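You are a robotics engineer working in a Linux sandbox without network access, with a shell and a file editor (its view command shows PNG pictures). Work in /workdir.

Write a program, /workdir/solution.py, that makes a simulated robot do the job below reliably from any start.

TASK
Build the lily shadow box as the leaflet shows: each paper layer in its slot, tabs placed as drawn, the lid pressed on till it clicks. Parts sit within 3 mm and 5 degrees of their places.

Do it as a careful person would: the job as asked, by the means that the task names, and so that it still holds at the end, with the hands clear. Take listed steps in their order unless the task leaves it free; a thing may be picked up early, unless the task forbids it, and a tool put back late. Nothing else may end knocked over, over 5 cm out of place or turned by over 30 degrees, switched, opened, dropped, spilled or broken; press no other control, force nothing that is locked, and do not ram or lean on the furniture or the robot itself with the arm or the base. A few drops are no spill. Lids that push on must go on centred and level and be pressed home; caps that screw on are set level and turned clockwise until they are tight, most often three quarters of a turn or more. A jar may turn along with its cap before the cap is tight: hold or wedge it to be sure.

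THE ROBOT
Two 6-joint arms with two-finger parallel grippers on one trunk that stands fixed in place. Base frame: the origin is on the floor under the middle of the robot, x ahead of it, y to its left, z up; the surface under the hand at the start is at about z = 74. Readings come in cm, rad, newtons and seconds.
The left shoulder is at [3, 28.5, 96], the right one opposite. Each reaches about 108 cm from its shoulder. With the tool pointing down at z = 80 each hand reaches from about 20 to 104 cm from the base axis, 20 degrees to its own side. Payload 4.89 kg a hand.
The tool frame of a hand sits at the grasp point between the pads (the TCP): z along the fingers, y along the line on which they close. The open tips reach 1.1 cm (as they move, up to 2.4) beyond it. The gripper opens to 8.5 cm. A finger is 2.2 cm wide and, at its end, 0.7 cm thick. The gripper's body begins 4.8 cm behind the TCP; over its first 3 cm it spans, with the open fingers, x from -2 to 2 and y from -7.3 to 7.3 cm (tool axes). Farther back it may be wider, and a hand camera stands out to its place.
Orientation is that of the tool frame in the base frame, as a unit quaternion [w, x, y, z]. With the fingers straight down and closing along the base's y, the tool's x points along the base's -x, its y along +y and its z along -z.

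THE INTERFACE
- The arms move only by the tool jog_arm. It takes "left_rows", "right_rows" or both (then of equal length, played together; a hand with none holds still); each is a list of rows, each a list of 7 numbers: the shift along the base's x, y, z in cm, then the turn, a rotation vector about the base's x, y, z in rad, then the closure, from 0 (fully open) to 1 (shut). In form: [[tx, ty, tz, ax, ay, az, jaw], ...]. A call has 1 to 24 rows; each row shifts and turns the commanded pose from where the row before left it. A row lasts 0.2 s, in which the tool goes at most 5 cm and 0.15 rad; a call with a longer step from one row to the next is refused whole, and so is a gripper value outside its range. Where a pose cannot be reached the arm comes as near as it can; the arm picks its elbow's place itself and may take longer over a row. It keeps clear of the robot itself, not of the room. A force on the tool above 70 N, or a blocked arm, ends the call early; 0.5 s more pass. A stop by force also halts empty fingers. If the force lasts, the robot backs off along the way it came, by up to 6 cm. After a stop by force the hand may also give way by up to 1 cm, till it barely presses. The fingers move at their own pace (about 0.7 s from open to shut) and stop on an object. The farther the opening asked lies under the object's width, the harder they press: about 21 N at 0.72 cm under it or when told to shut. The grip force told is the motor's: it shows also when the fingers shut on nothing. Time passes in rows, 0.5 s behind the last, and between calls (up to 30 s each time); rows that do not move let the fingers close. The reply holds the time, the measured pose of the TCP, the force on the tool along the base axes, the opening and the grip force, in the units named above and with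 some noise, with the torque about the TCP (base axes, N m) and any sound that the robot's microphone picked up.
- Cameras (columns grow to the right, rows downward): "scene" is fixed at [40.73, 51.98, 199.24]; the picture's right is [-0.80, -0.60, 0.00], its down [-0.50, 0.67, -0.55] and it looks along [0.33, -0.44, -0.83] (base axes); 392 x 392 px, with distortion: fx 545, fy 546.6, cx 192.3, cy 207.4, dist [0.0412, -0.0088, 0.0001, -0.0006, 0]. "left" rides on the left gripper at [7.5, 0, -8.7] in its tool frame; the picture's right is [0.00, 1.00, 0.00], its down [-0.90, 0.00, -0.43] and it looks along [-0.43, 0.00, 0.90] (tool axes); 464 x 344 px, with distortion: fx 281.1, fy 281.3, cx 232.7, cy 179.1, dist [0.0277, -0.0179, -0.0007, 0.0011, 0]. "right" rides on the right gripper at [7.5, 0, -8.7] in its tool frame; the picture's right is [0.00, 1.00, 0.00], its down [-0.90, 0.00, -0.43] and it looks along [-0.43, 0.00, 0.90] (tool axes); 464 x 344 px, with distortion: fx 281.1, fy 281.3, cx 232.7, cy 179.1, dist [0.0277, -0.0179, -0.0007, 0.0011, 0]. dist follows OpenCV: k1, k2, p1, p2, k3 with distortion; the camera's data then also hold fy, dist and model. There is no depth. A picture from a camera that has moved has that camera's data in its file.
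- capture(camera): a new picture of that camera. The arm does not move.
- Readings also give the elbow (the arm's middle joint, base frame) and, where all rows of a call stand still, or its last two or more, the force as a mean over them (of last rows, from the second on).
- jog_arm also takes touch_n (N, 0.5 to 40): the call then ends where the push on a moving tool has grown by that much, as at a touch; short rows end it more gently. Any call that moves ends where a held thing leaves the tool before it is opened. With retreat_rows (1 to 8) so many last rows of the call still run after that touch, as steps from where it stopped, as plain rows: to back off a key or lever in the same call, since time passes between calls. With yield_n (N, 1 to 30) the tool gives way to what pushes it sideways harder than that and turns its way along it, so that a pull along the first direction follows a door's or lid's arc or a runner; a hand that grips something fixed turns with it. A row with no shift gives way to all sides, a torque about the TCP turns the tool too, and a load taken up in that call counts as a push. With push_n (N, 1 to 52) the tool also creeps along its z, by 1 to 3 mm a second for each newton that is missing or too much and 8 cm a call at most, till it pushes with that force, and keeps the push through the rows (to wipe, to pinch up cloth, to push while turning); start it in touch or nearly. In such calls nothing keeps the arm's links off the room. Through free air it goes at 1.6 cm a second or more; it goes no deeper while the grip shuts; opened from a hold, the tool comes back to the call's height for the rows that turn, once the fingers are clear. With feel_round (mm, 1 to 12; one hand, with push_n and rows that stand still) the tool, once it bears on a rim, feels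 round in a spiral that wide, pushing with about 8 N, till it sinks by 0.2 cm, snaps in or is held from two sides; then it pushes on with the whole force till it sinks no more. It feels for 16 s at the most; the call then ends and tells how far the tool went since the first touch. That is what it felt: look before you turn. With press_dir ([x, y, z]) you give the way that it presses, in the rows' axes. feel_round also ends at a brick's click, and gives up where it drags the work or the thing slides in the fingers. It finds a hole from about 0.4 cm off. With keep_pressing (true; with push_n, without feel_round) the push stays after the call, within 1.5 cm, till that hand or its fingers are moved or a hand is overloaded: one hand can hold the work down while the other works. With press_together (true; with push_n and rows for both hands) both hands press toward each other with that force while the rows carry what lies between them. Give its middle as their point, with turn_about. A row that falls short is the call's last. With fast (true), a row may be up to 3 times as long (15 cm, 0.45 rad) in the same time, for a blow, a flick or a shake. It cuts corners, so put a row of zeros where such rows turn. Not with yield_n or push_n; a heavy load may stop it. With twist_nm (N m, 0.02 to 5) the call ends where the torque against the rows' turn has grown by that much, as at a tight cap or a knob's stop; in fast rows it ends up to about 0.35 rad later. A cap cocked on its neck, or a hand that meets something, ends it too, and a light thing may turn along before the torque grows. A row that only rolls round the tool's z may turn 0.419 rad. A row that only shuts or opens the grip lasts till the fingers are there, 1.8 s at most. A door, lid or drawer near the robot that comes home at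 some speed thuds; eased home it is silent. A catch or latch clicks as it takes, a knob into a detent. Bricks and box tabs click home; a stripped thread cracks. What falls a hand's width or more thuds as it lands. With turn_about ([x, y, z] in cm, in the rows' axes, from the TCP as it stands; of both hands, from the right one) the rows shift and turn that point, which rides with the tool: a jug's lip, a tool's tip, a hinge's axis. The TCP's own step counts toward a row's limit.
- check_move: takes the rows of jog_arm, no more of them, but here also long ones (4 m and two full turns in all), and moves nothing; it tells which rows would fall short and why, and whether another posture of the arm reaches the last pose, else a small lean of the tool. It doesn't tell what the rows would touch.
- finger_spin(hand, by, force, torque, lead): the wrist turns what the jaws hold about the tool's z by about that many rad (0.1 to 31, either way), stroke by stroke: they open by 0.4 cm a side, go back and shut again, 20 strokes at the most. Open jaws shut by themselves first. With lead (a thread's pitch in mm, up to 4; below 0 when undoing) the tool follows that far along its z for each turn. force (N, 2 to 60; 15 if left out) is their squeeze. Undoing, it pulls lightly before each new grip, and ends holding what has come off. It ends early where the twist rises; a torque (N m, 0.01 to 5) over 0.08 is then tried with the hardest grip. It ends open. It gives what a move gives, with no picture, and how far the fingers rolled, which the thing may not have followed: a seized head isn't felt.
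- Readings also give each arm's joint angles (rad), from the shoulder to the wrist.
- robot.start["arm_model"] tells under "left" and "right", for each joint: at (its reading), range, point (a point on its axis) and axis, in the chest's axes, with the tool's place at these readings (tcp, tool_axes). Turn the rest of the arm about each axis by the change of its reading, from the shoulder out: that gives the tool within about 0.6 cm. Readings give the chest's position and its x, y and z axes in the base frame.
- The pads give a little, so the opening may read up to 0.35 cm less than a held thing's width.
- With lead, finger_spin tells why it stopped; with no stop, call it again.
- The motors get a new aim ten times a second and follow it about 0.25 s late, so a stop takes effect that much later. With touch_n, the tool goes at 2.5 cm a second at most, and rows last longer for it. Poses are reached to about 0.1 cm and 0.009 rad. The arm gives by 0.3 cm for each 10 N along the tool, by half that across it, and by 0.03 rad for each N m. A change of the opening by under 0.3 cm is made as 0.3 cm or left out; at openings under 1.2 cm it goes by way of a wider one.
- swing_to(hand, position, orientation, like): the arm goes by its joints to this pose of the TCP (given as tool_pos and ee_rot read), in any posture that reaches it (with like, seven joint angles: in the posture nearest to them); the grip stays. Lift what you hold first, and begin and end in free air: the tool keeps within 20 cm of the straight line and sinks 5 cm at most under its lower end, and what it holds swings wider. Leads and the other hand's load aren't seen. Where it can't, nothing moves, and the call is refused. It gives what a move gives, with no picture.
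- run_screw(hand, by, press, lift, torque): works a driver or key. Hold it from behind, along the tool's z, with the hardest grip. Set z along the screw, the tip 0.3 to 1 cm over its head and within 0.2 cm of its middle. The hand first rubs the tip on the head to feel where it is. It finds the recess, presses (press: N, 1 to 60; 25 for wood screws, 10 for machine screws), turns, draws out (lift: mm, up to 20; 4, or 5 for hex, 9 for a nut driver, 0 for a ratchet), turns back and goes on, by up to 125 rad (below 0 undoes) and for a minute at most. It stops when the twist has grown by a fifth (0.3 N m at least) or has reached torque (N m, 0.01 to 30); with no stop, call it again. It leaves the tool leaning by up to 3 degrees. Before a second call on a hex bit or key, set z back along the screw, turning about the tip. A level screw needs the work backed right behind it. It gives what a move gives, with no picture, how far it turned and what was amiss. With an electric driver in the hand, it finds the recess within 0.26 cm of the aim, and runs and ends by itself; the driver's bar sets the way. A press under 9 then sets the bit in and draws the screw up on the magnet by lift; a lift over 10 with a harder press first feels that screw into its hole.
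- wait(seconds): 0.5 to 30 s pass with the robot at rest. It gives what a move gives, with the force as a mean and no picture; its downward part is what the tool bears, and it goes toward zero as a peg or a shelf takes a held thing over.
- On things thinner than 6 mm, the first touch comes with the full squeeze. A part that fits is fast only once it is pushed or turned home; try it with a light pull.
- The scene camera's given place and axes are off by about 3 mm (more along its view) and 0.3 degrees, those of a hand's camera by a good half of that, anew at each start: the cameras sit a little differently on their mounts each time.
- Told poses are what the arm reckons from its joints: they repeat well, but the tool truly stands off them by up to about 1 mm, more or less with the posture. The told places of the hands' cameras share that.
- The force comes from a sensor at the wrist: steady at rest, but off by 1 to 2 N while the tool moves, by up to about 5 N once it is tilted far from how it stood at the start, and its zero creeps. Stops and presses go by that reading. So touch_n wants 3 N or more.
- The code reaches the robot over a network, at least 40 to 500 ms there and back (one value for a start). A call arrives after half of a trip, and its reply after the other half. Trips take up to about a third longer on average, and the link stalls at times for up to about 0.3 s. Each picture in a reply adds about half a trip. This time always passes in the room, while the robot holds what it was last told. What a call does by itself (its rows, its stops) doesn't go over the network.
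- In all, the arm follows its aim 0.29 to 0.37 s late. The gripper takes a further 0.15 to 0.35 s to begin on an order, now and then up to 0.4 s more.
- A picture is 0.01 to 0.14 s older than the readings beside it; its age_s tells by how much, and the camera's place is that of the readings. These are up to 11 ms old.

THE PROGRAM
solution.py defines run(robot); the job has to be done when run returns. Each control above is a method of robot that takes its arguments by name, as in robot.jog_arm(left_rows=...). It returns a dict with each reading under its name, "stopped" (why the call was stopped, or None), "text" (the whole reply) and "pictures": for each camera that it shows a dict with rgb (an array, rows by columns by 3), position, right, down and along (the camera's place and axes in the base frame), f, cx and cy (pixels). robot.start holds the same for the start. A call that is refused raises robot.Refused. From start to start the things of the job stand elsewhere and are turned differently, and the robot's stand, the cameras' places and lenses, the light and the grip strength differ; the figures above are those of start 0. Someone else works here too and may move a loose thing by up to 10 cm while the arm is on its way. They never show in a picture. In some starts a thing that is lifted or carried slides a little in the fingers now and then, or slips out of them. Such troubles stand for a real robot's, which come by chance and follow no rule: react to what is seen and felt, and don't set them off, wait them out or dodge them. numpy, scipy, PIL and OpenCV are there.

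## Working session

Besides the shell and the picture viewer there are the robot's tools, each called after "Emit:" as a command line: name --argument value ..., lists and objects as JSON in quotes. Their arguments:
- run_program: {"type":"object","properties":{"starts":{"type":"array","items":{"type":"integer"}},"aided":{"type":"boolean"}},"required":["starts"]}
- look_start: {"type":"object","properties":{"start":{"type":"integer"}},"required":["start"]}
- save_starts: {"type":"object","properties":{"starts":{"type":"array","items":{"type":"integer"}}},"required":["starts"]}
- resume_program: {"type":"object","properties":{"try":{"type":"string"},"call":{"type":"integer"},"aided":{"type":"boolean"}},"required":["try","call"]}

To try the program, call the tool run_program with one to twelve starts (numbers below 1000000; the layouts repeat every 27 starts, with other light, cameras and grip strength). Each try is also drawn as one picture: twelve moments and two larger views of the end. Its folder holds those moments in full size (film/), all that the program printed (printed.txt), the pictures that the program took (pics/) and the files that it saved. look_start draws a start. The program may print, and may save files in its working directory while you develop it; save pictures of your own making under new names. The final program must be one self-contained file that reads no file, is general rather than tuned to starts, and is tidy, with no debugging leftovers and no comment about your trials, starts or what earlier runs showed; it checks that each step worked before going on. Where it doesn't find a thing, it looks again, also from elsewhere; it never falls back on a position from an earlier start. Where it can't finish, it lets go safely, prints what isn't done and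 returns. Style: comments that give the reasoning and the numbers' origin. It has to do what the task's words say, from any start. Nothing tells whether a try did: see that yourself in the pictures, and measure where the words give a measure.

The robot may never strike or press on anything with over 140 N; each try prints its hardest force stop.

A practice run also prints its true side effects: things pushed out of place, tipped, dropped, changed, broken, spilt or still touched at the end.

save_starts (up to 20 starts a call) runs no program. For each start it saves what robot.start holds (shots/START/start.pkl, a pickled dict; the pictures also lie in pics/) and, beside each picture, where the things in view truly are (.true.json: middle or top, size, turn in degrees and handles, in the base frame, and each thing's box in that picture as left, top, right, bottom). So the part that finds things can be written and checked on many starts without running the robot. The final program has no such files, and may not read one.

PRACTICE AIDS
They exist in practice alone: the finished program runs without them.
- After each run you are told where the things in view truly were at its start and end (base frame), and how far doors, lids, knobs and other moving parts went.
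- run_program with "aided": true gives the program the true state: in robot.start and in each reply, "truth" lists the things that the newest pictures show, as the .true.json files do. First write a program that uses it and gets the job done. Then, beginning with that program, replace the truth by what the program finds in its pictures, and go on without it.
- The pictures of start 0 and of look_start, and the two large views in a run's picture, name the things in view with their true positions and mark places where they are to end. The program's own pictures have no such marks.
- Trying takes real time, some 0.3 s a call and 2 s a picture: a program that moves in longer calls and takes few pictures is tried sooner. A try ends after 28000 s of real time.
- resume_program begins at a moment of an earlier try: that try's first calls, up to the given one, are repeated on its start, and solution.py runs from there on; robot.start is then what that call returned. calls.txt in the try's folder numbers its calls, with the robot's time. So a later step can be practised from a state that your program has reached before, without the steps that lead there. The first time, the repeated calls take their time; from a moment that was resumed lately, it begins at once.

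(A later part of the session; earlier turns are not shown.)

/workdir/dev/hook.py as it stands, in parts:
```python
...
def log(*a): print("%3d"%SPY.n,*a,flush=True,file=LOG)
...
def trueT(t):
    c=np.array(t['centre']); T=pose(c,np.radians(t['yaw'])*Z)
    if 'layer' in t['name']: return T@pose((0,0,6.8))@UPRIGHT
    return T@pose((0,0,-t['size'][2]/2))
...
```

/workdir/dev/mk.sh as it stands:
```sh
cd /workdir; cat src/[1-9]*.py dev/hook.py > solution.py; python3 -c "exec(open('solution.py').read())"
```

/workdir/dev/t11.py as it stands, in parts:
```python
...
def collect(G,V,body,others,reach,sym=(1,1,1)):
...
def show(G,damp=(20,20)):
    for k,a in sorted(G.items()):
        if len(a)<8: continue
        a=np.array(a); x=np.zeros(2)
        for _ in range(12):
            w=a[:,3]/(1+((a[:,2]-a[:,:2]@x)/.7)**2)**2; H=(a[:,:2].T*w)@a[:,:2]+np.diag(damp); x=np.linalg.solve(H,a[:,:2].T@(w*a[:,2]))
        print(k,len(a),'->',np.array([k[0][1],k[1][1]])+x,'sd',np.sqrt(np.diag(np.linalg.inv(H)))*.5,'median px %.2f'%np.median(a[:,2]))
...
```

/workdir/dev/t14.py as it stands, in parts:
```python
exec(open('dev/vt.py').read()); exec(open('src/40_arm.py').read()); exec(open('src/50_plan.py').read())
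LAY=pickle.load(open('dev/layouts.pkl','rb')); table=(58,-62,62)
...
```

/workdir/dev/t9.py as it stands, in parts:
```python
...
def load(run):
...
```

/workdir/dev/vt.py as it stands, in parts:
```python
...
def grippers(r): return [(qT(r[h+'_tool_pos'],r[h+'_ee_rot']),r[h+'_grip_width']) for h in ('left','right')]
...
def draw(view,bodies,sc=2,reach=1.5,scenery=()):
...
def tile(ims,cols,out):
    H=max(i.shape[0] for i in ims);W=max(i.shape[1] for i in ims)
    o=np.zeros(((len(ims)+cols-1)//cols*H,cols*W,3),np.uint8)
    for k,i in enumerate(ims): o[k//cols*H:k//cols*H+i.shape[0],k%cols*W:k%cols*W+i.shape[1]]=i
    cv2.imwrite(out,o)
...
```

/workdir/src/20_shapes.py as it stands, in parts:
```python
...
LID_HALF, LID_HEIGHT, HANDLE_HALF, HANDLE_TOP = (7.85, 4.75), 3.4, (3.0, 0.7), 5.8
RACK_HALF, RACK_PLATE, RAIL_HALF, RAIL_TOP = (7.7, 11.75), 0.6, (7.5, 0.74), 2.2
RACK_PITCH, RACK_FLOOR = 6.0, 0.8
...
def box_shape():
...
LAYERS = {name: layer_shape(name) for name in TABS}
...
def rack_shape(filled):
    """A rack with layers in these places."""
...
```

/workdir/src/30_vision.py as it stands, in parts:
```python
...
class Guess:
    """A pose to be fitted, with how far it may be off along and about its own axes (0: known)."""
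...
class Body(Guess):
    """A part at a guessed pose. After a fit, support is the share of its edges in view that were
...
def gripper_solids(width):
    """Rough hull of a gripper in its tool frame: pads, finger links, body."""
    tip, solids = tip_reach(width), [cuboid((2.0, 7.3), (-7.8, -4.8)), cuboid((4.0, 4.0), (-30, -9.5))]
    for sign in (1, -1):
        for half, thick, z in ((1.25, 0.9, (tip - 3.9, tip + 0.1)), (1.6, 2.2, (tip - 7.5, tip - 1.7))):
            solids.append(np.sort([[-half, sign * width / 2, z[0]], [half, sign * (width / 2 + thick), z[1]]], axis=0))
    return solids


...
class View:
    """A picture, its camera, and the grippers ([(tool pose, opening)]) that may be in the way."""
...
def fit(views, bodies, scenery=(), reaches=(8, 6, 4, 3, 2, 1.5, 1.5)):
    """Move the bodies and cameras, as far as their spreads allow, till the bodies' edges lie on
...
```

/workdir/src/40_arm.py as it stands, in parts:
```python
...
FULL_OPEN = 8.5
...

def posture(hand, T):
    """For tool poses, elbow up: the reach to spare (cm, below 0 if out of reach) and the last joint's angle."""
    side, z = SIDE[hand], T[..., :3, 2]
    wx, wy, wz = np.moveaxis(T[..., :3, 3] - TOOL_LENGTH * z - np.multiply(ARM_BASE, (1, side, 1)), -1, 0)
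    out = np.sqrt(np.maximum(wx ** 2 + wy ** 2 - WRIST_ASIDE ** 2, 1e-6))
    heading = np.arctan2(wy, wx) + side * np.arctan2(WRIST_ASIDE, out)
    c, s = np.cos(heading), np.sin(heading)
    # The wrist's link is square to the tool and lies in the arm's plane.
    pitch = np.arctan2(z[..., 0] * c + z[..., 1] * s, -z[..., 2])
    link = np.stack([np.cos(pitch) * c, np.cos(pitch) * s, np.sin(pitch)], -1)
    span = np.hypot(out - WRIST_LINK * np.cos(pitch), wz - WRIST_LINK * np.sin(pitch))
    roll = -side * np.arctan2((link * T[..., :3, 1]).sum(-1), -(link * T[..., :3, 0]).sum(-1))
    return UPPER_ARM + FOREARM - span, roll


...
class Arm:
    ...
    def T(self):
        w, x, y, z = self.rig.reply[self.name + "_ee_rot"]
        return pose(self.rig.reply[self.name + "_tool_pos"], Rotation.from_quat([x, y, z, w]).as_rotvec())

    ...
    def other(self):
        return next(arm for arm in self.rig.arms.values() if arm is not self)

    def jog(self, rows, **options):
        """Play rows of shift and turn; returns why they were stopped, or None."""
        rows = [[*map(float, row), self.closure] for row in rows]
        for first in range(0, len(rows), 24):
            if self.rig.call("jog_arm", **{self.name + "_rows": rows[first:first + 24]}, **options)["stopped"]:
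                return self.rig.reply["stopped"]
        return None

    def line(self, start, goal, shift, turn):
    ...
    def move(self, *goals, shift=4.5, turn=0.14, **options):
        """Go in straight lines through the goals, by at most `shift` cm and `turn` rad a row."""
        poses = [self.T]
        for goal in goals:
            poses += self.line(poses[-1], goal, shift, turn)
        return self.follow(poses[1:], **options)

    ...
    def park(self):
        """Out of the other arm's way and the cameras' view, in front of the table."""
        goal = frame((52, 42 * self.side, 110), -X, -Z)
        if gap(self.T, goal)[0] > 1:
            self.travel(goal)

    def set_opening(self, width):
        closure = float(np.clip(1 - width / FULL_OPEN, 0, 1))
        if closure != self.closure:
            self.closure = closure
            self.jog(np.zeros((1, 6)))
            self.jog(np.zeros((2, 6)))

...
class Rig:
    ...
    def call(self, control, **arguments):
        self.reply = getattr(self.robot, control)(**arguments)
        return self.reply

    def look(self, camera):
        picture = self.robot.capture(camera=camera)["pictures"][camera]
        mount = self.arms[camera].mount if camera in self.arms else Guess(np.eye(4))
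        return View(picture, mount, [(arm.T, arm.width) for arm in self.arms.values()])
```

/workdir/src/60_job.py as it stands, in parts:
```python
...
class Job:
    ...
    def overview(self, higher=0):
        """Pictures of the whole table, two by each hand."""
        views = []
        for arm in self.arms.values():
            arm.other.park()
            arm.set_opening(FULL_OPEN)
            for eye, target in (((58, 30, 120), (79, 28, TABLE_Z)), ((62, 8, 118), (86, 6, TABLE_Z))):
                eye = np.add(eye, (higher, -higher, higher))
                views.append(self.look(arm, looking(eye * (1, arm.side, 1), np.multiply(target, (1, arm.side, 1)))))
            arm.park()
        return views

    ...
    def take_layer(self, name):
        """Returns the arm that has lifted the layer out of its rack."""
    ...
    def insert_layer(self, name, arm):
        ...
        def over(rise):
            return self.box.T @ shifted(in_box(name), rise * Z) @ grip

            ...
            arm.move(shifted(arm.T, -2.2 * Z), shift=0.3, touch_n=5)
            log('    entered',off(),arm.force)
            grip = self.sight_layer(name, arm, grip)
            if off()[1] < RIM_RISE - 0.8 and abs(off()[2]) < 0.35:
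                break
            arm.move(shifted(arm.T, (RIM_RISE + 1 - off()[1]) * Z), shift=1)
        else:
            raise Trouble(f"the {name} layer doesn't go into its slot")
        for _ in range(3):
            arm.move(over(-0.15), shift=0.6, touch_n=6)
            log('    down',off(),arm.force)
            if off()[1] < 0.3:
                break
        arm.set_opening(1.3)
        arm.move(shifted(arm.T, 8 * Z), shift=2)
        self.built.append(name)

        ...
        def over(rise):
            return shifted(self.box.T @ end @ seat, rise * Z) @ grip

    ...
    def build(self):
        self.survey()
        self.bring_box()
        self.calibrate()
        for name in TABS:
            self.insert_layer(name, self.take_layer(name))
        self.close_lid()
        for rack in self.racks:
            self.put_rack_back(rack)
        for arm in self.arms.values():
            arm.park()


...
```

```bash
cd /workdir && cut -c1-190 runs/012_start5/log.txt | head -120
```

```text
 11 window vote -12.523284
 11 lid aside right [ 64.   -18.     3.14]
 15   find shadow box lid [ 71.48 -15.63  -1.67] moved 0.13 sup 1.00 seen 475 err [-0.12 -0.03  0.43]
 25       TRUTH shadow box lid [71.6, -15.6, 76.9] -> [64.0, -18.0, 76.9] 180.0 0
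 25   find shadow box lid [ 63.95 -17.99   3.14] moved 0.03 sup 1.00 seen 494 err [-0.05  0.01 -0.24]
 25 slide shadow box right 25 25 [88.6  -4.44  1.47] [71.    0.    1.57]
 30       TRUTH shadow box [88.6, -4.5, 80.4] -> [94.2, -2.7, 80.4] 86.0 0
 30   find shadow box [88.55 -4.37  1.51] moved 0.10 sup 0.19 seen 151 err [-5.65 -1.67  0.57]
 30   find shadow box [94.32 -2.97  1.51] moved 5.91 sup 0.85 seen 623 err [ 0.12 -0.27  0.43]
 31 slide shadow box right 31 31 [94.32 -2.97  1.51] [71.    0.    1.57]
 34   find shadow box [94.21 -2.66  1.51] moved 0.33 sup 0.91 seen 855 err [0.01 0.04 0.3 ]
 44       TRUTH shadow box [94.2, -2.7, 80.4] -> [70.6, 0.0, 80.4] 90.0 0
 44   find shadow box [70.62 -0.03  1.57] moved 0.23 sup 0.98 seen 910 err [ 0.02 -0.03  0.02]
 65   find shadow box [70.61 -0.05  1.57] moved 0.03 sup 0.93 seen 5093 err [ 0.01 -0.05 -0.01]
 65 mounts [array([-0.16, -0.02,  0.17, -0.  , -0.  ,  0.  ]), array([-0.  , -0.07,  0.25,  0.  ,  0.  , -0.  ])]
 65 window vote 8.37384
 70   find rack right [ 78.95 -35.02  -1.63] moved 0.42 sup 0.95 seen 407 err [0.15 0.18 0.52]
 73   took cream 0.4 [-0.3  0.   0.8]
 75    [stopped: stopped in row 5 (right hand): the held thing left the tool; the commanded pose is now the measured ]
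 79       TRUTH cream paper layer [70.0, -34.6, 81.6] -> [68.5, -35.2, 82.5] -94.0 11
 80   sight cream box 0.94 layer 0.39 [ 0.02 -0.01 -0.  ] [ 0.12 -0.   -0.08  0.    0.01  0.  ] off [ 0.13 14.68 -0.13]
 83   sight cream box 0.99 layer 0.48 [ 0.01 -0.07 -0.  ] [ 0.07 -0.49 -0.23  0.02  0.01  0.  ] off [ 0.11 11.92 -0.65]
 83     off [ 0.11 11.92 -0.65]
 84     off [-0.05 12.36 -0.05]
 85     off [-0.05 12.48  0.04]
 86     entered [-0.04 10.27  0.07] [0.  0.1 0.6]
 88   sight cream box 0.97 layer 0.26 [-0.01 -0.01  0.  ] [ 0.01 -0.4  -0.22 -0.    0.03  0.01] off [ 0.16  9.94 -0.4 ]
 92   sight cream box 0.99 layer 0.32 [0.01 0.09 0.  ] [-0.54  0.51 -0.03  0.03 -0.    0.05] off [ 0.17 13.34 -0.38]
 92     off [ 0.17 13.34 -0.38]
 93     off [ 0.05 12.46  0.03]
 94     entered [ 0.03 10.18  0.01] [-0.2  0.8  0.4]
 96   sight cream box 0.98 layer 0.35 [-0.   -0.05 -0.  ] [ 0.09 -0.41 -0.18  0.01  0.01 -0.  ] off [ 0.08  9.77 -0.44]
100   sight cream box 0.92 layer 0.31 [ 0.01  0.06 -0.  ] [-0.54  0.48 -0.03  0.03 -0.    0.07] off [ 0.24 13.34 -0.38]
100     off [ 0.24 13.34 -0.38]
101     off [ 0.03 12.45 -0.1 ]
102     entered [ 0.04 10.26 -0.1 ] [-0.4  0.3  0.8]
104   sight cream box 0.97 layer 0.28 [-0.01 -0.05 -0.  ] [ 0.19 -0.53 -0.15  0.01  0.01 -0.01] off [ 0.06  9.77 -0.43]
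108   sight cream box 0.99 layer 0.31 [0.01 0.   0.  ] [-1.25  0.28 -0.14  0.03 -0.01  0.12] off [ 0.38 13.56 -0.49]
108     off [ 0.38 13.56 -0.49]
109     off [-0.03 12.47 -0.02]
110     entered [-0.03 10.22  0.03] [-0.3  1.1  0.9]
112   sight cream box 1.00 layer 0.36 [-0.04 -0.   -0.  ] [ 0.33  0.31 -0.11  0.01  0.02 -0.02] off [ 0.03 10.67 -0.3 ]
113    [right hand out of reach, approached as far as the arm can: row 13 (row 13: the arm would meet the other arm; short by 0.6 cm and 0.0 rad)]
113     down [ 0.02  4.79 -0.21] [-0.5  0.8  0.7]
114    [right hand out of reach, approached as far as the arm can: row 2 (row 2: the arm would meet the other arm; short by 0.4 cm and 0.0 rad)]
114     down [ 0.02  4.79 -0.21] [-0.3  1.2  0.6]
115    [right hand out of reach, approached as far as the arm can: row 2 (row 2: the arm would meet the other arm; short by 0.4 cm and 0.0 rad)]
115     down [ 0.02  4.79 -0.21] [-0.2  0.9  0.7]
118 slide rack left left 12 12 [88.17 18.99 -1.94] [80.17 19.99 -1.94]
125   find rack left [88.17 18.84 -1.94] moved 0.14 sup 0.65 seen 277 err [ 0.17 -0.06 -0.01]
134       TRUTH rack left [88.0, 18.9, 75.1] -> [80.3, 20.0, 75.1] -110.0 0
134   find rack left [80.51 19.86 -1.93] moved 0.28 sup 0.79 seen 331 err [ 0.21 -0.14 -0.46]
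139   find rack left [80.4  20.   -1.93] moved 0.19 sup 0.75 seen 257 err [ 0.1  -0.   -0.33]
142   took blue 0.4 [-0.5  0.3  0.6]
144    [stopped: stopped in row 5 (left hand): the held thing left the tool; the commanded pose is now the measured o]
150       TRUTH blue paper layer [77.3, 21.1, 81.6] -> [73.6, 22.4, 81.1] -111.0 22
151   sight blue box 0.98 layer 0.38 [-0.02  0.01  0.  ] [-0.13  0.62  0.02 -0.01  0.01  0.04] off [ 0.49 15.5   0.26]
154   sight blue box 0.99 layer 0.30 [ 0.01 -0.04  0.  ] [ 0.33  0.07 -0.05  0.01  0.   -0.03] off [-0.18 12.7  -0.16]
154     off [-0.18 12.7  -0.16]
155     off [ 0.01 12.42  0.05]
156     entered [ 0.   10.24 -0.06] [ 0.7 -0.2  0.5]
158   sight blue box 1.00 layer 0.28 [ 0.    0.01 -0.  ] [-0.14 -0.36 -0.06 -0.01 -0.    0.08] off [ 1.02 10.44  0.09]
159     down [ 0.13 -0.23  0.06] [0.2 0.  0.8]
167   find rack left [80.08 19.85 -1.93] moved 0.36 sup 0.90 seen 421 err [-0.22 -0.15 -0.39]
170   took teal 0.4 [0.8 0.6 0.2]
177   sight teal box 0.88 layer 0.88 [-0.01  0.02  0.  ] [-0.12  0.14 -0.05 -0.    0.   -0.01] off [-0.12 14.77  0.07]
180   sight teal box 0.98 layer 0.80 [ 0.    0.02 -0.  ] [-0.04 -0.01 -0.02 -0.    0.    0.  ] off [-0.05 12.42  0.07]
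180     off [-0.05 12.42  0.07]
181     entered [-0.05 10.26 -0.08] [-0.6  0.5  0.2]
183   sight teal box 1.00 layer 0.82 [-0.01  0.01 -0.  ] [-0.02 -0.01  0.02  0.01 -0.   -0.  ] off [-0.1  10.27 -0.12]
184     down [-0.05  0.07  0.09] [-0.3  0.2  5.3]
193   find rack right [ 78.63 -35.44  -1.63] moved 0.53 sup 0.62 seen 283 err [-0.17 -0.24  0.45]
196   took pink 0.4 [-0.1  0.7  0. ]
205   sight pink box 0.98 layer 0.72 [ 0.02 -0.    0.  ] [-0.22  0.11 -0.06 -0.   -0.   -0.  ] off [-0.29 14.68 -0.11]
208   sight pink box 0.99 layer 0.85 [-0.  0. -0.] [ 0.01 -0.01 -0.03 -0.   -0.   -0.  ] off [ 0.06 12.42  0.08]
208     off [ 0.06 12.42  0.08]
209     off [-0.   12.44 -0.02]
210     entered [-0.03 10.25  0.03] [-0.2 -0.2 -0.1]
212   sight pink box 1.00 layer 0.80 [0.01 0.02 0.  ] [-0.01 -0.02  0.01  0.   -0.    0.  ] off [-0.03 10.21  0.06]
213     down [0.03 0.03 0.05] [-1.6 -0.1  4.4]
221   find rack left [80.51 20.05 -1.93] moved 0.48 sup 0.96 seen 441 err [0.21 0.05 0.35]
224   took red 0.4 [-1.6 -0.1 -0.4]
232       TRUTH blue paper layer [73.6, 22.5, 81.1] -> [70.2, 23.7, 76.1] -111.0 106
233   sight red box 0.95 layer 0.93 [-0.01 -0.06 -0.  ] [ 0.12  0.28 -0.01 -0.   -0.   -0.  ] off [ 0.08 14.86 -0.13]
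236   sight red box 0.95 layer 0.96 [-0.02  0.01  0.  ] [-0.03 -0.06 -0.01  0.    0.    0.  ] off [-0.07 12.36  0.05]
236     off [-0.07 12.36  0.05]
237     off [ 0.05 12.43 -0.04]
238     entered [ 0.02 10.24 -0.01] [-0.1  0.4  0.9]
240   sight red box 0.97 layer 0.89 [0.02 0.   0.  ] [ 0.01  0.02  0.01  0.   -0.   -0.  ] off [-0.01 10.27 -0.04]
241     down [ 0.04  0.08 -0.07] [-0.4  0.9  3.7]
250   find rack right [ 78.55 -35.04  -1.63] moved 0.42 sup 0.95 seen 462 err [-0.25  0.16  0.39]
253   took yellow 0.4 [ 0.   0.4 -0.1]
262   sight yellow box 0.93 layer 0.96 [ 0.01  0.05 -0.  ] [ 0.12 -0.35  0.    0.   -0.    0.02] off [ 0.29 14.37  0.05]
265   sight yellow box 0.92 layer 0.93 [0.01 0.   0.  ] [-0.01 -0.03  0.02 -0.    0.    0.01] off [ 0.09 12.42 -0.02]
265     off [ 0.09 12.42 -0.02]
266     off [ 0.02 12.41  0.05]
267     entered [ 0.03 10.21  0.06] [-1.   0.6 -0.1]
269   sight yellow box 0.97 layer 0.86 [ 0.   -0.02 -0.  ] [ 0.01 -0.02 -0.03  0.   -0.   -0.  ] off [-0.02 10.21 -0.05]
270     down [0.07 0.01 0.05] [-0.2  0.8  3.2]
280   find rack left [80.17 19.75 -1.93] moved 0.47 sup 0.83 seen 506 err [-0.13 -0.25  0.51]
283   took green 0.4 [ 0.6 -0.7  0.7]
292   sight green box 0.95 layer 0.87 [-0.03 -0.02  0.  ] [-0.2   0.2   0.02  0.01 -0.   -0.01] off [-0.23 14.91 -0.21]
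295   sight green box 0.97 layer 0.83 [-0.01 -0.01 -0.  ] [-0.02 -0.01 -0.01 -0.    0.    0.  ] off [ 0.04 12.4  -0.09]
295     off [ 0.04 12.4  -0.09]
296     entered [ 0.03 10.19 -0.08] [0. 0. 1.]
298   sight green box 0.97 layer 0.85 [-0.01  0.01  0.  ] [ 0.    0.01 -0.01 -0.   -0.   -0.  ] off [ 0.03 10.19 -0.03]
299     down [-0.08  0.1   0.07] [-1.  -0.2  4.9]
308   find rack right [ 78.72 -35.37  -1.64] moved 0.38 sup 0.81 seen 436 err [ 0.02 -0.17  0.28]
311   took black 0.4 [-0.2  0.6  0. ]
320   sight black box 0.98 layer 0.76 [ 0.    0.02 -0.  ] [-0.14  0.2  -0.06 -0.01  0.   -0.  ] off [-0.18 14.81  0.19]
323   sight black box 0.98 layer 0.87 [0.01 0.03 0.  ] [-0.01 -0.05  0.01  0.01 -0.    0.  ] off [-0.02 12.37 -0.03]
323     off [-0.02 12.37 -0.03]
324     entered [-0.02 10.17  0.03] [-0.3  0.7  0.4]
326   sight black box 0.99 layer 0.81 [ 0.01 -0.02 -0.  ] [ 0.    0.01 -0.01 -0.   -0.    0.  ] off [-0.01 10.18  0.03]
327     down [0.01 0.05 0.03] [-1.3  0.3  4.1]
335   find shadow box lid [ 63.95 -18.13   3.14] moved 0.14 sup 1.00 seen 475 err [-0.05 -0.13 -0.13]
343       TRUTH shadow box lid [64.0, -18.0, 76.9] -> [70.6, 0.1, 92.5] -90.0 0
344   lid 1.0 0.9808899737883898 [-0.08 -0.05  0.07 -0.    0.01  0.  ] (array([-0.14,  0.09,  3.64]), array([0.01, 0.  , 0.  ]))
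346       TRUTH shadow box lid [70.6, 0.1, 92.5] -> [70.7, 0.0, 90.1] -90.0 0
347   lid 1.0 0.9837165931279939 [-0.    0.02  0.04  0.    0.    0.  ] (array([-0.  , -0.01,  1.29]), array([0., 0., 0.]))
```

View /workdir/runs/012_start5/film.png

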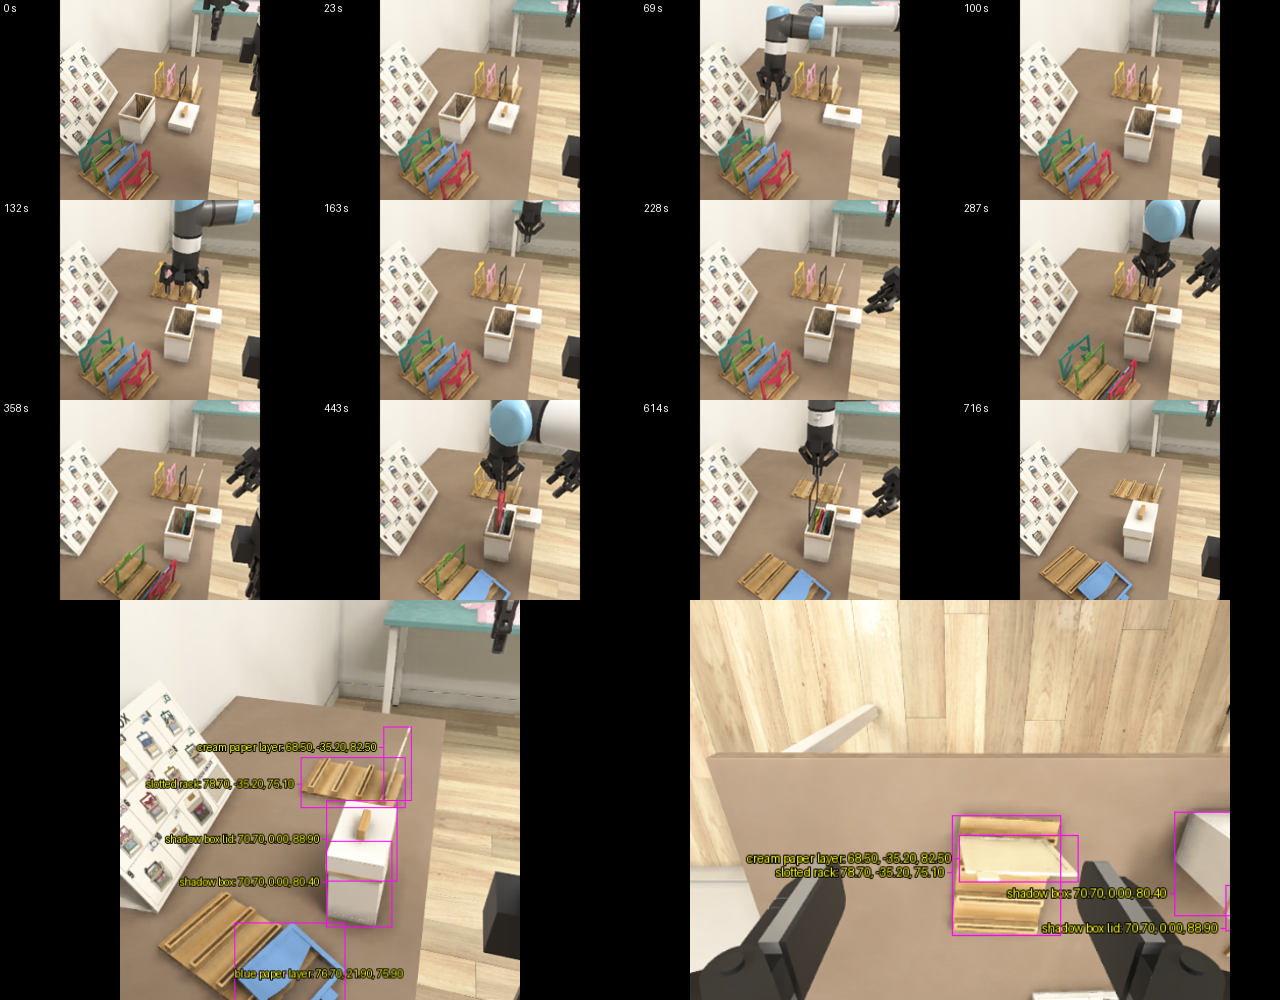

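```bash
cd /workdir && sed -n '72,77p;142,146p;171,174p' runs/012_start5/calls.txt | cut -c1-420; tail -12 runs/012_start5/log.txt | cut -c1-200; ls runs/012_start5 runs/012_start5/film
```

```text
72 159.2 s jog_arm
73 160.4 s jog_arm
74 161.9 s jog_arm
75 163.5 s jog_arm
76 169.0 s jog_arm
77 173.0 s jog_arm
142 270.2 s jog_arm
143 271.7 s jog_arm
144 273.2 s jog_arm
145 278.7 s jog_arm
146 279.9 s jog_arm
171 320.3 s jog_arm
172 322.4 s jog_arm
173 328.0 s jog_arm
174 331.7 s jog_arm
347   lid 1.0 0.9837165931279939 [-0.    0.02  0.04  0.    0.    0.  ] (array([-0.  , -0.01,  1.29]), array([0., 0., 0.]))
350   lid 1.0 0.9832619628416017 [ 0.01  0.   -0.    0.   -0.   -0.  ] (array([-0.01, -0.01,  1.3 ]), array([0., 0., 0.]))
352    [stopped: stopped in row 8 (left hand): the force on the tool changed by as much as was asked; the commanded p]
352   lid touch (array([-0.06, -0.05,  0.24]), array([ 0.,  0., -0.])) [-0.1 -0.3  1.2]
353    [heard: snap]
353   lid pressed (array([-0.06, -0.06,  0.08]), array([ 0., -0., -0.])) [-4.5  2.4 24.5]
356 slide rack left left 11 11 [80.17 19.75 -1.93] [87.83 18.73 -1.94]
363       TRUTH shadow box lid [70.7, 0.0, 90.1] -> [70.7, 0.0, 88.9] -90.0 0
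363   find rack left [80.47 19.88 -1.93] moved 0.32 sup 0.67 seen 345 err [ 0.17 -0.12 -0.56]
372       TRUTH blue paper layer [70.2, 23.7, 76.1] -> [76.7, 21.9, 75.9] -114.0 104
372       TRUTH rack left [80.3, 20.0, 75.1] -> [87.8, 18.6, 75.1] -111.0 0
372   find rack left [87.99 18.48 -1.94] moved 0.21 sup 0.58 seen 306 err [ 0.19 -0.12 -0.43]
runs/012_start5:
calls.txt
film
film.png
log.txt
pics
printed.txt
shots.pkl
solution.py

runs/012_start5/film:
00_0s.png
01_23s.png
02_69s.png
03_100s.png
04_132s.png
05_163s.png
06_228s.png
07_287s.png
08_358s.png
09_443s.png
10_614s.png
11_716s.png
```

```bash
cd /workdir && cat > dev/t15.py <<'E'
exec(open('dev/t11.py').read().split("if __name__")[0])
import re
G={}; ims=[]
for run in sys.argv[1:]:
    S=pickle.load(open(run+'/shots.pkl','rb'))
    M={h:Guess(np.eye(4),[.2,.2,.4,.004,.004,.004]) for h in('left','right')}
    C=[s for s in S if s['tag'].startswith('calibrate')]
    V=[View(s,M[s['cam']],grippers(s['read'])) for s in C]
    for v in V: v.sway=Guess(np.eye(4),[.07]*3+[.0007]*3)
    box=Body(box_shape(),[trueT(t) for t in C[0]['truth'] if t['name']=='shadow box'][0],[.05,.05,.01,0,0,.01]); fit(V,[box])
    M={h:Guess(m.T) for h,m in M.items()}
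    for s in S:
        if not s['tag'].startswith('locate<take_layer'): continue
        v=View(s,M[s['cam']],grippers(s['read'])); v.sway=Guess(np.eye(4),[.05]*3+[.0005]*3)
        tr=[t for t in s['truth'] if 'rack' in t['name'] and (t['centre'][1]>-3)==(s['cam']=='left')]
        if not tr: continue
        L=[Body(LAYERS[t['name'].split()[0]],trueT(t),[.03,.02,.3,.03,.005,0]) for t in s['truth'] if 'layer' in t['name'] and t['tilt']<4]
        r=Body(rack_shape(range(4)),trueT(tr[0]),[.02,.02,0,0,0,.005])
        fit([v],[r,*L]); collect(G,[v],r,L,4); ims.append(draw(v,[r,*L],sc=1.4))
show(G); tile(ims[:4],2,'view/a.png')
E
python3 dev/t15.py runs/012_start5
```

```text
Traceback (most recent call last):
  File "/workdir/dev/t15.py", line 1, in <module>
    exec(open('dev/t11.py').read().split("if __name__")[0])
    ~~~~^^^^^^^^^^^^^^^^^^^^^^^^^^^^^^^^^^^^^^^^^^^^^^^^^^^
  File "<string>", line 1
    exec(open('dev/t9.py').read().split("
                                        ^
SyntaxError: unterminated string literal (detected at line 1)
```

View /workdir/view/a.png

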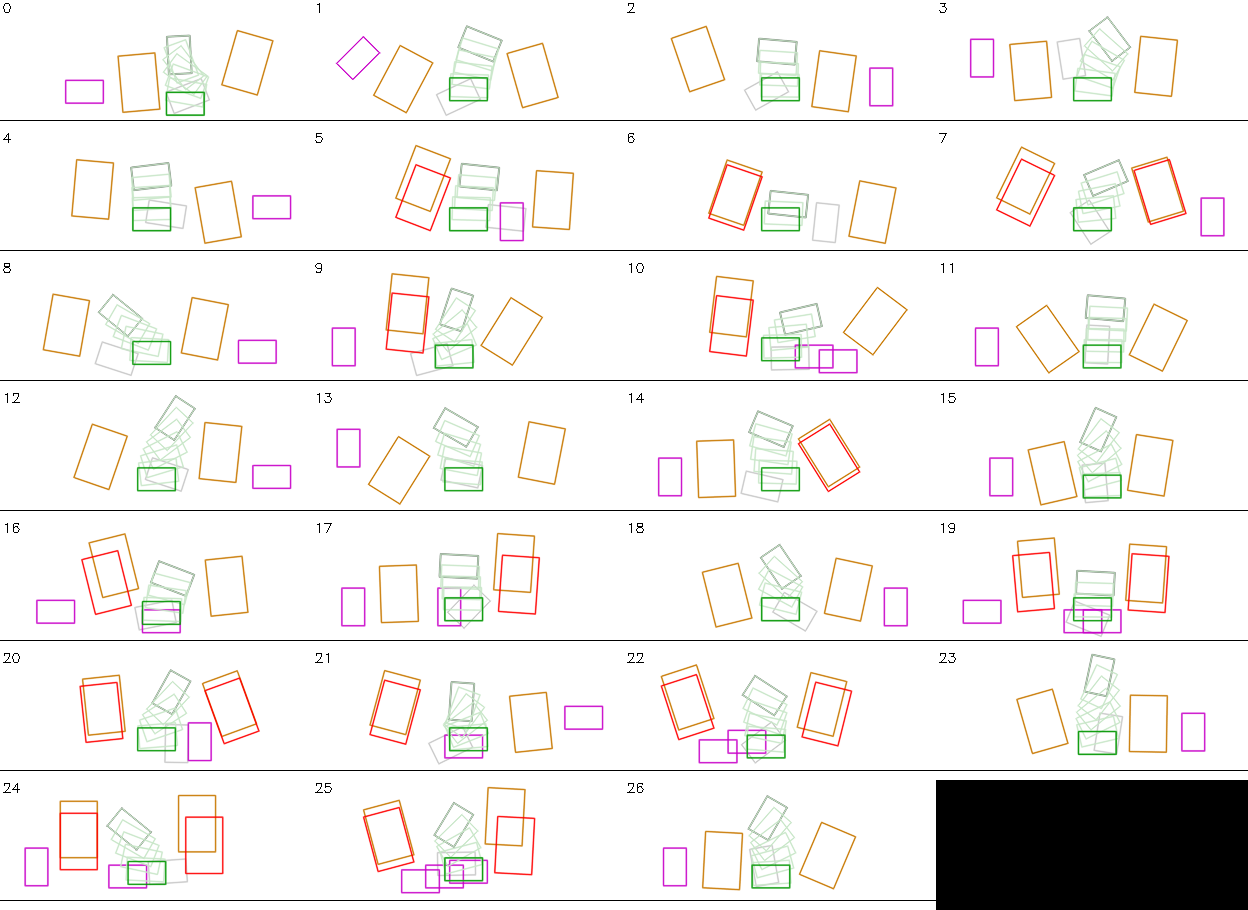

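```bash
cd /workdir && sed -n '/^def collect/,/^if __name__/p' dev/t11.py | head -n -1 >> dev/vt.py && sed -i '1s/.*/exec(open("dev\/vt.py").read())/' dev/t15.py && python3 dev/t15.py runs/012_start5
```

```text
(('x', 7.7), ('z', 0.6)) 597 -> [7.801 0.391] sd [0.003 0.015] median px 1.20
(('y', 11.75), ('z', 0.6)) 461 -> [11.913  0.537] sd [0.007 0.021] median px 1.09
```

View /workdir/view/a.png

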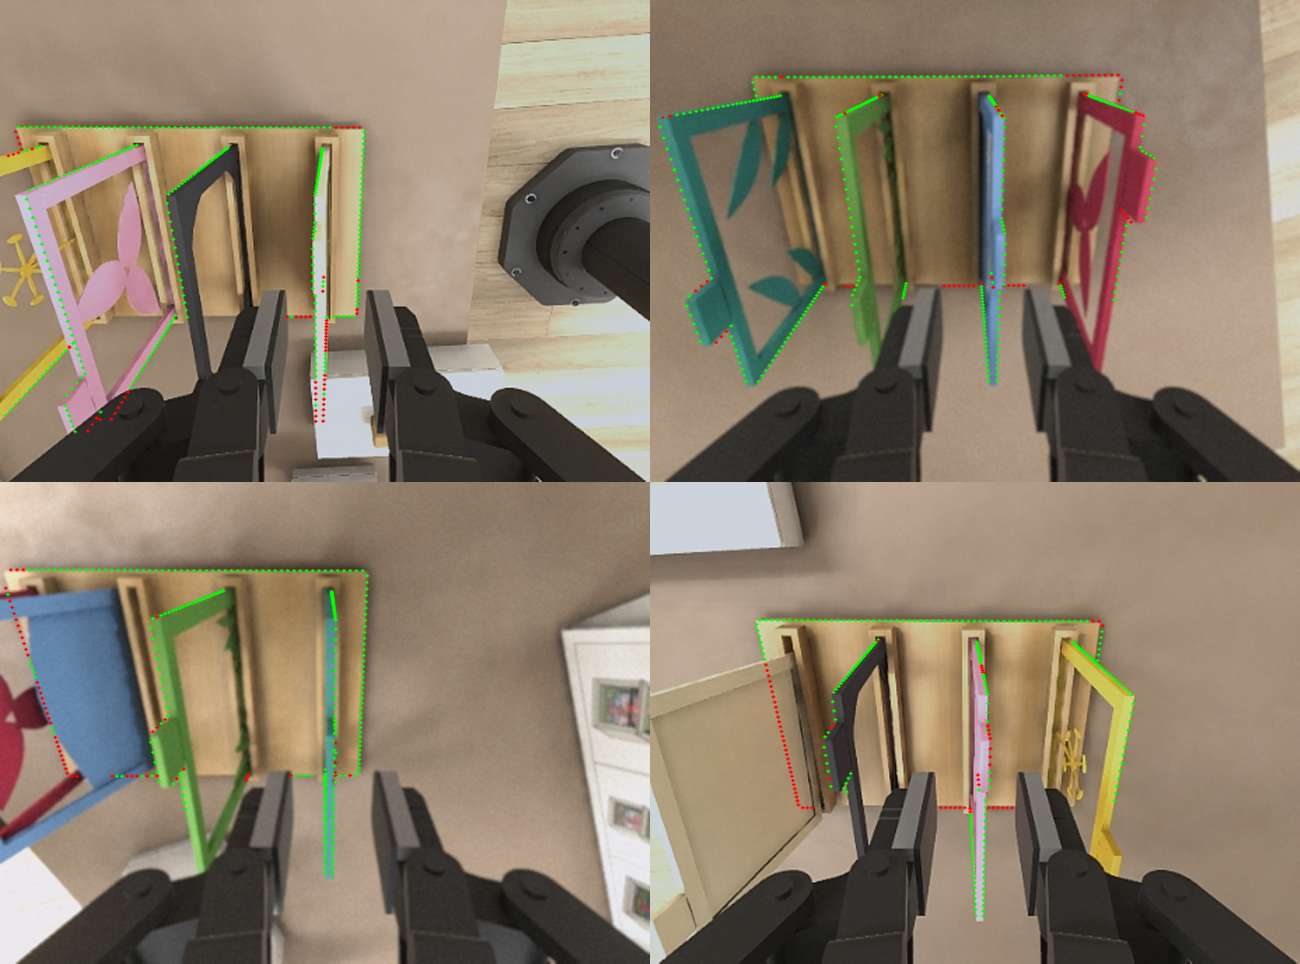

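```bash
cd /workdir && python3 - <<'E'
p='src/20_shapes.py'; s=open(p).read()
s=s.replace('(7.7, 11.75), 0.6,','(7.8, 11.85), 0.5,'); open(p,'w').write(s)
p='src/30_vision.py'; s=open(p).read()
s=s.replace("for half, thick, z in ((1.25, 0.9, (tip - 3.9, tip + 0.1)), (1.6, 2.2, (tip - 7.5, tip - 1.7))):\n            solids.append(np.sort([[-half, sign * width / 2, z[0]], [half, sign * (width / 2 + thick), z[1]]], axis=0))",
"for half, thick, back in ((1.25, 0.9, -0.1), (1.6, 2.2, 1.7), (1.3, 4.0, 4.3)):\n            corners = [-half, sign * width / 2, tip - 7.5], [half, sign * (width / 2 + thick), tip - back]\n            solids.append(np.sort(corners, axis=0))")
open(p,'w').write(s)
p='src/60_job.py'; s=open(p).read()
s=s.replace('''        for _ in range(3):
            arm.move(over(-0.15), shift=0.6, touch_n=6)''','''        arm.other.park()
        for _ in range(3):
            arm.move(over(-0.15), shift=0.6, touch_n=6)''')
s=s.replace('''            self.insert_layer(name, self.take_layer(name))
''','''            try:
                self.insert_layer(name, self.take_layer(name))
            except Slipped as e:
                arm = e.args[0]
                log('SLIPPED',name,arm.T[:3,3]); self.rig.call('wait',seconds=2); self.look(arm); self.rig.look('scene')
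                arm.set_opening(FULL_OPEN); self.overview()
''')
open(p,'w').write(s)
p='src/40_arm.py'; s=open(p).read()
s=s.replace('''def posture(hand, T):''','''class Slipped(Exception):
    """A thing has left the fingers."""


def posture(hand, T):''')
s=s.replace('''["stopped"]:
                return self.rig.reply["stopped"]''','''["stopped"]:
                if "left the tool" in self.rig.reply["stopped"]:
                    raise Slipped(self)
                return self.rig.reply["stopped"]''')
open(p,'w').write(s)
E
sh dev/mk.sh
```

```text
(no output)
```

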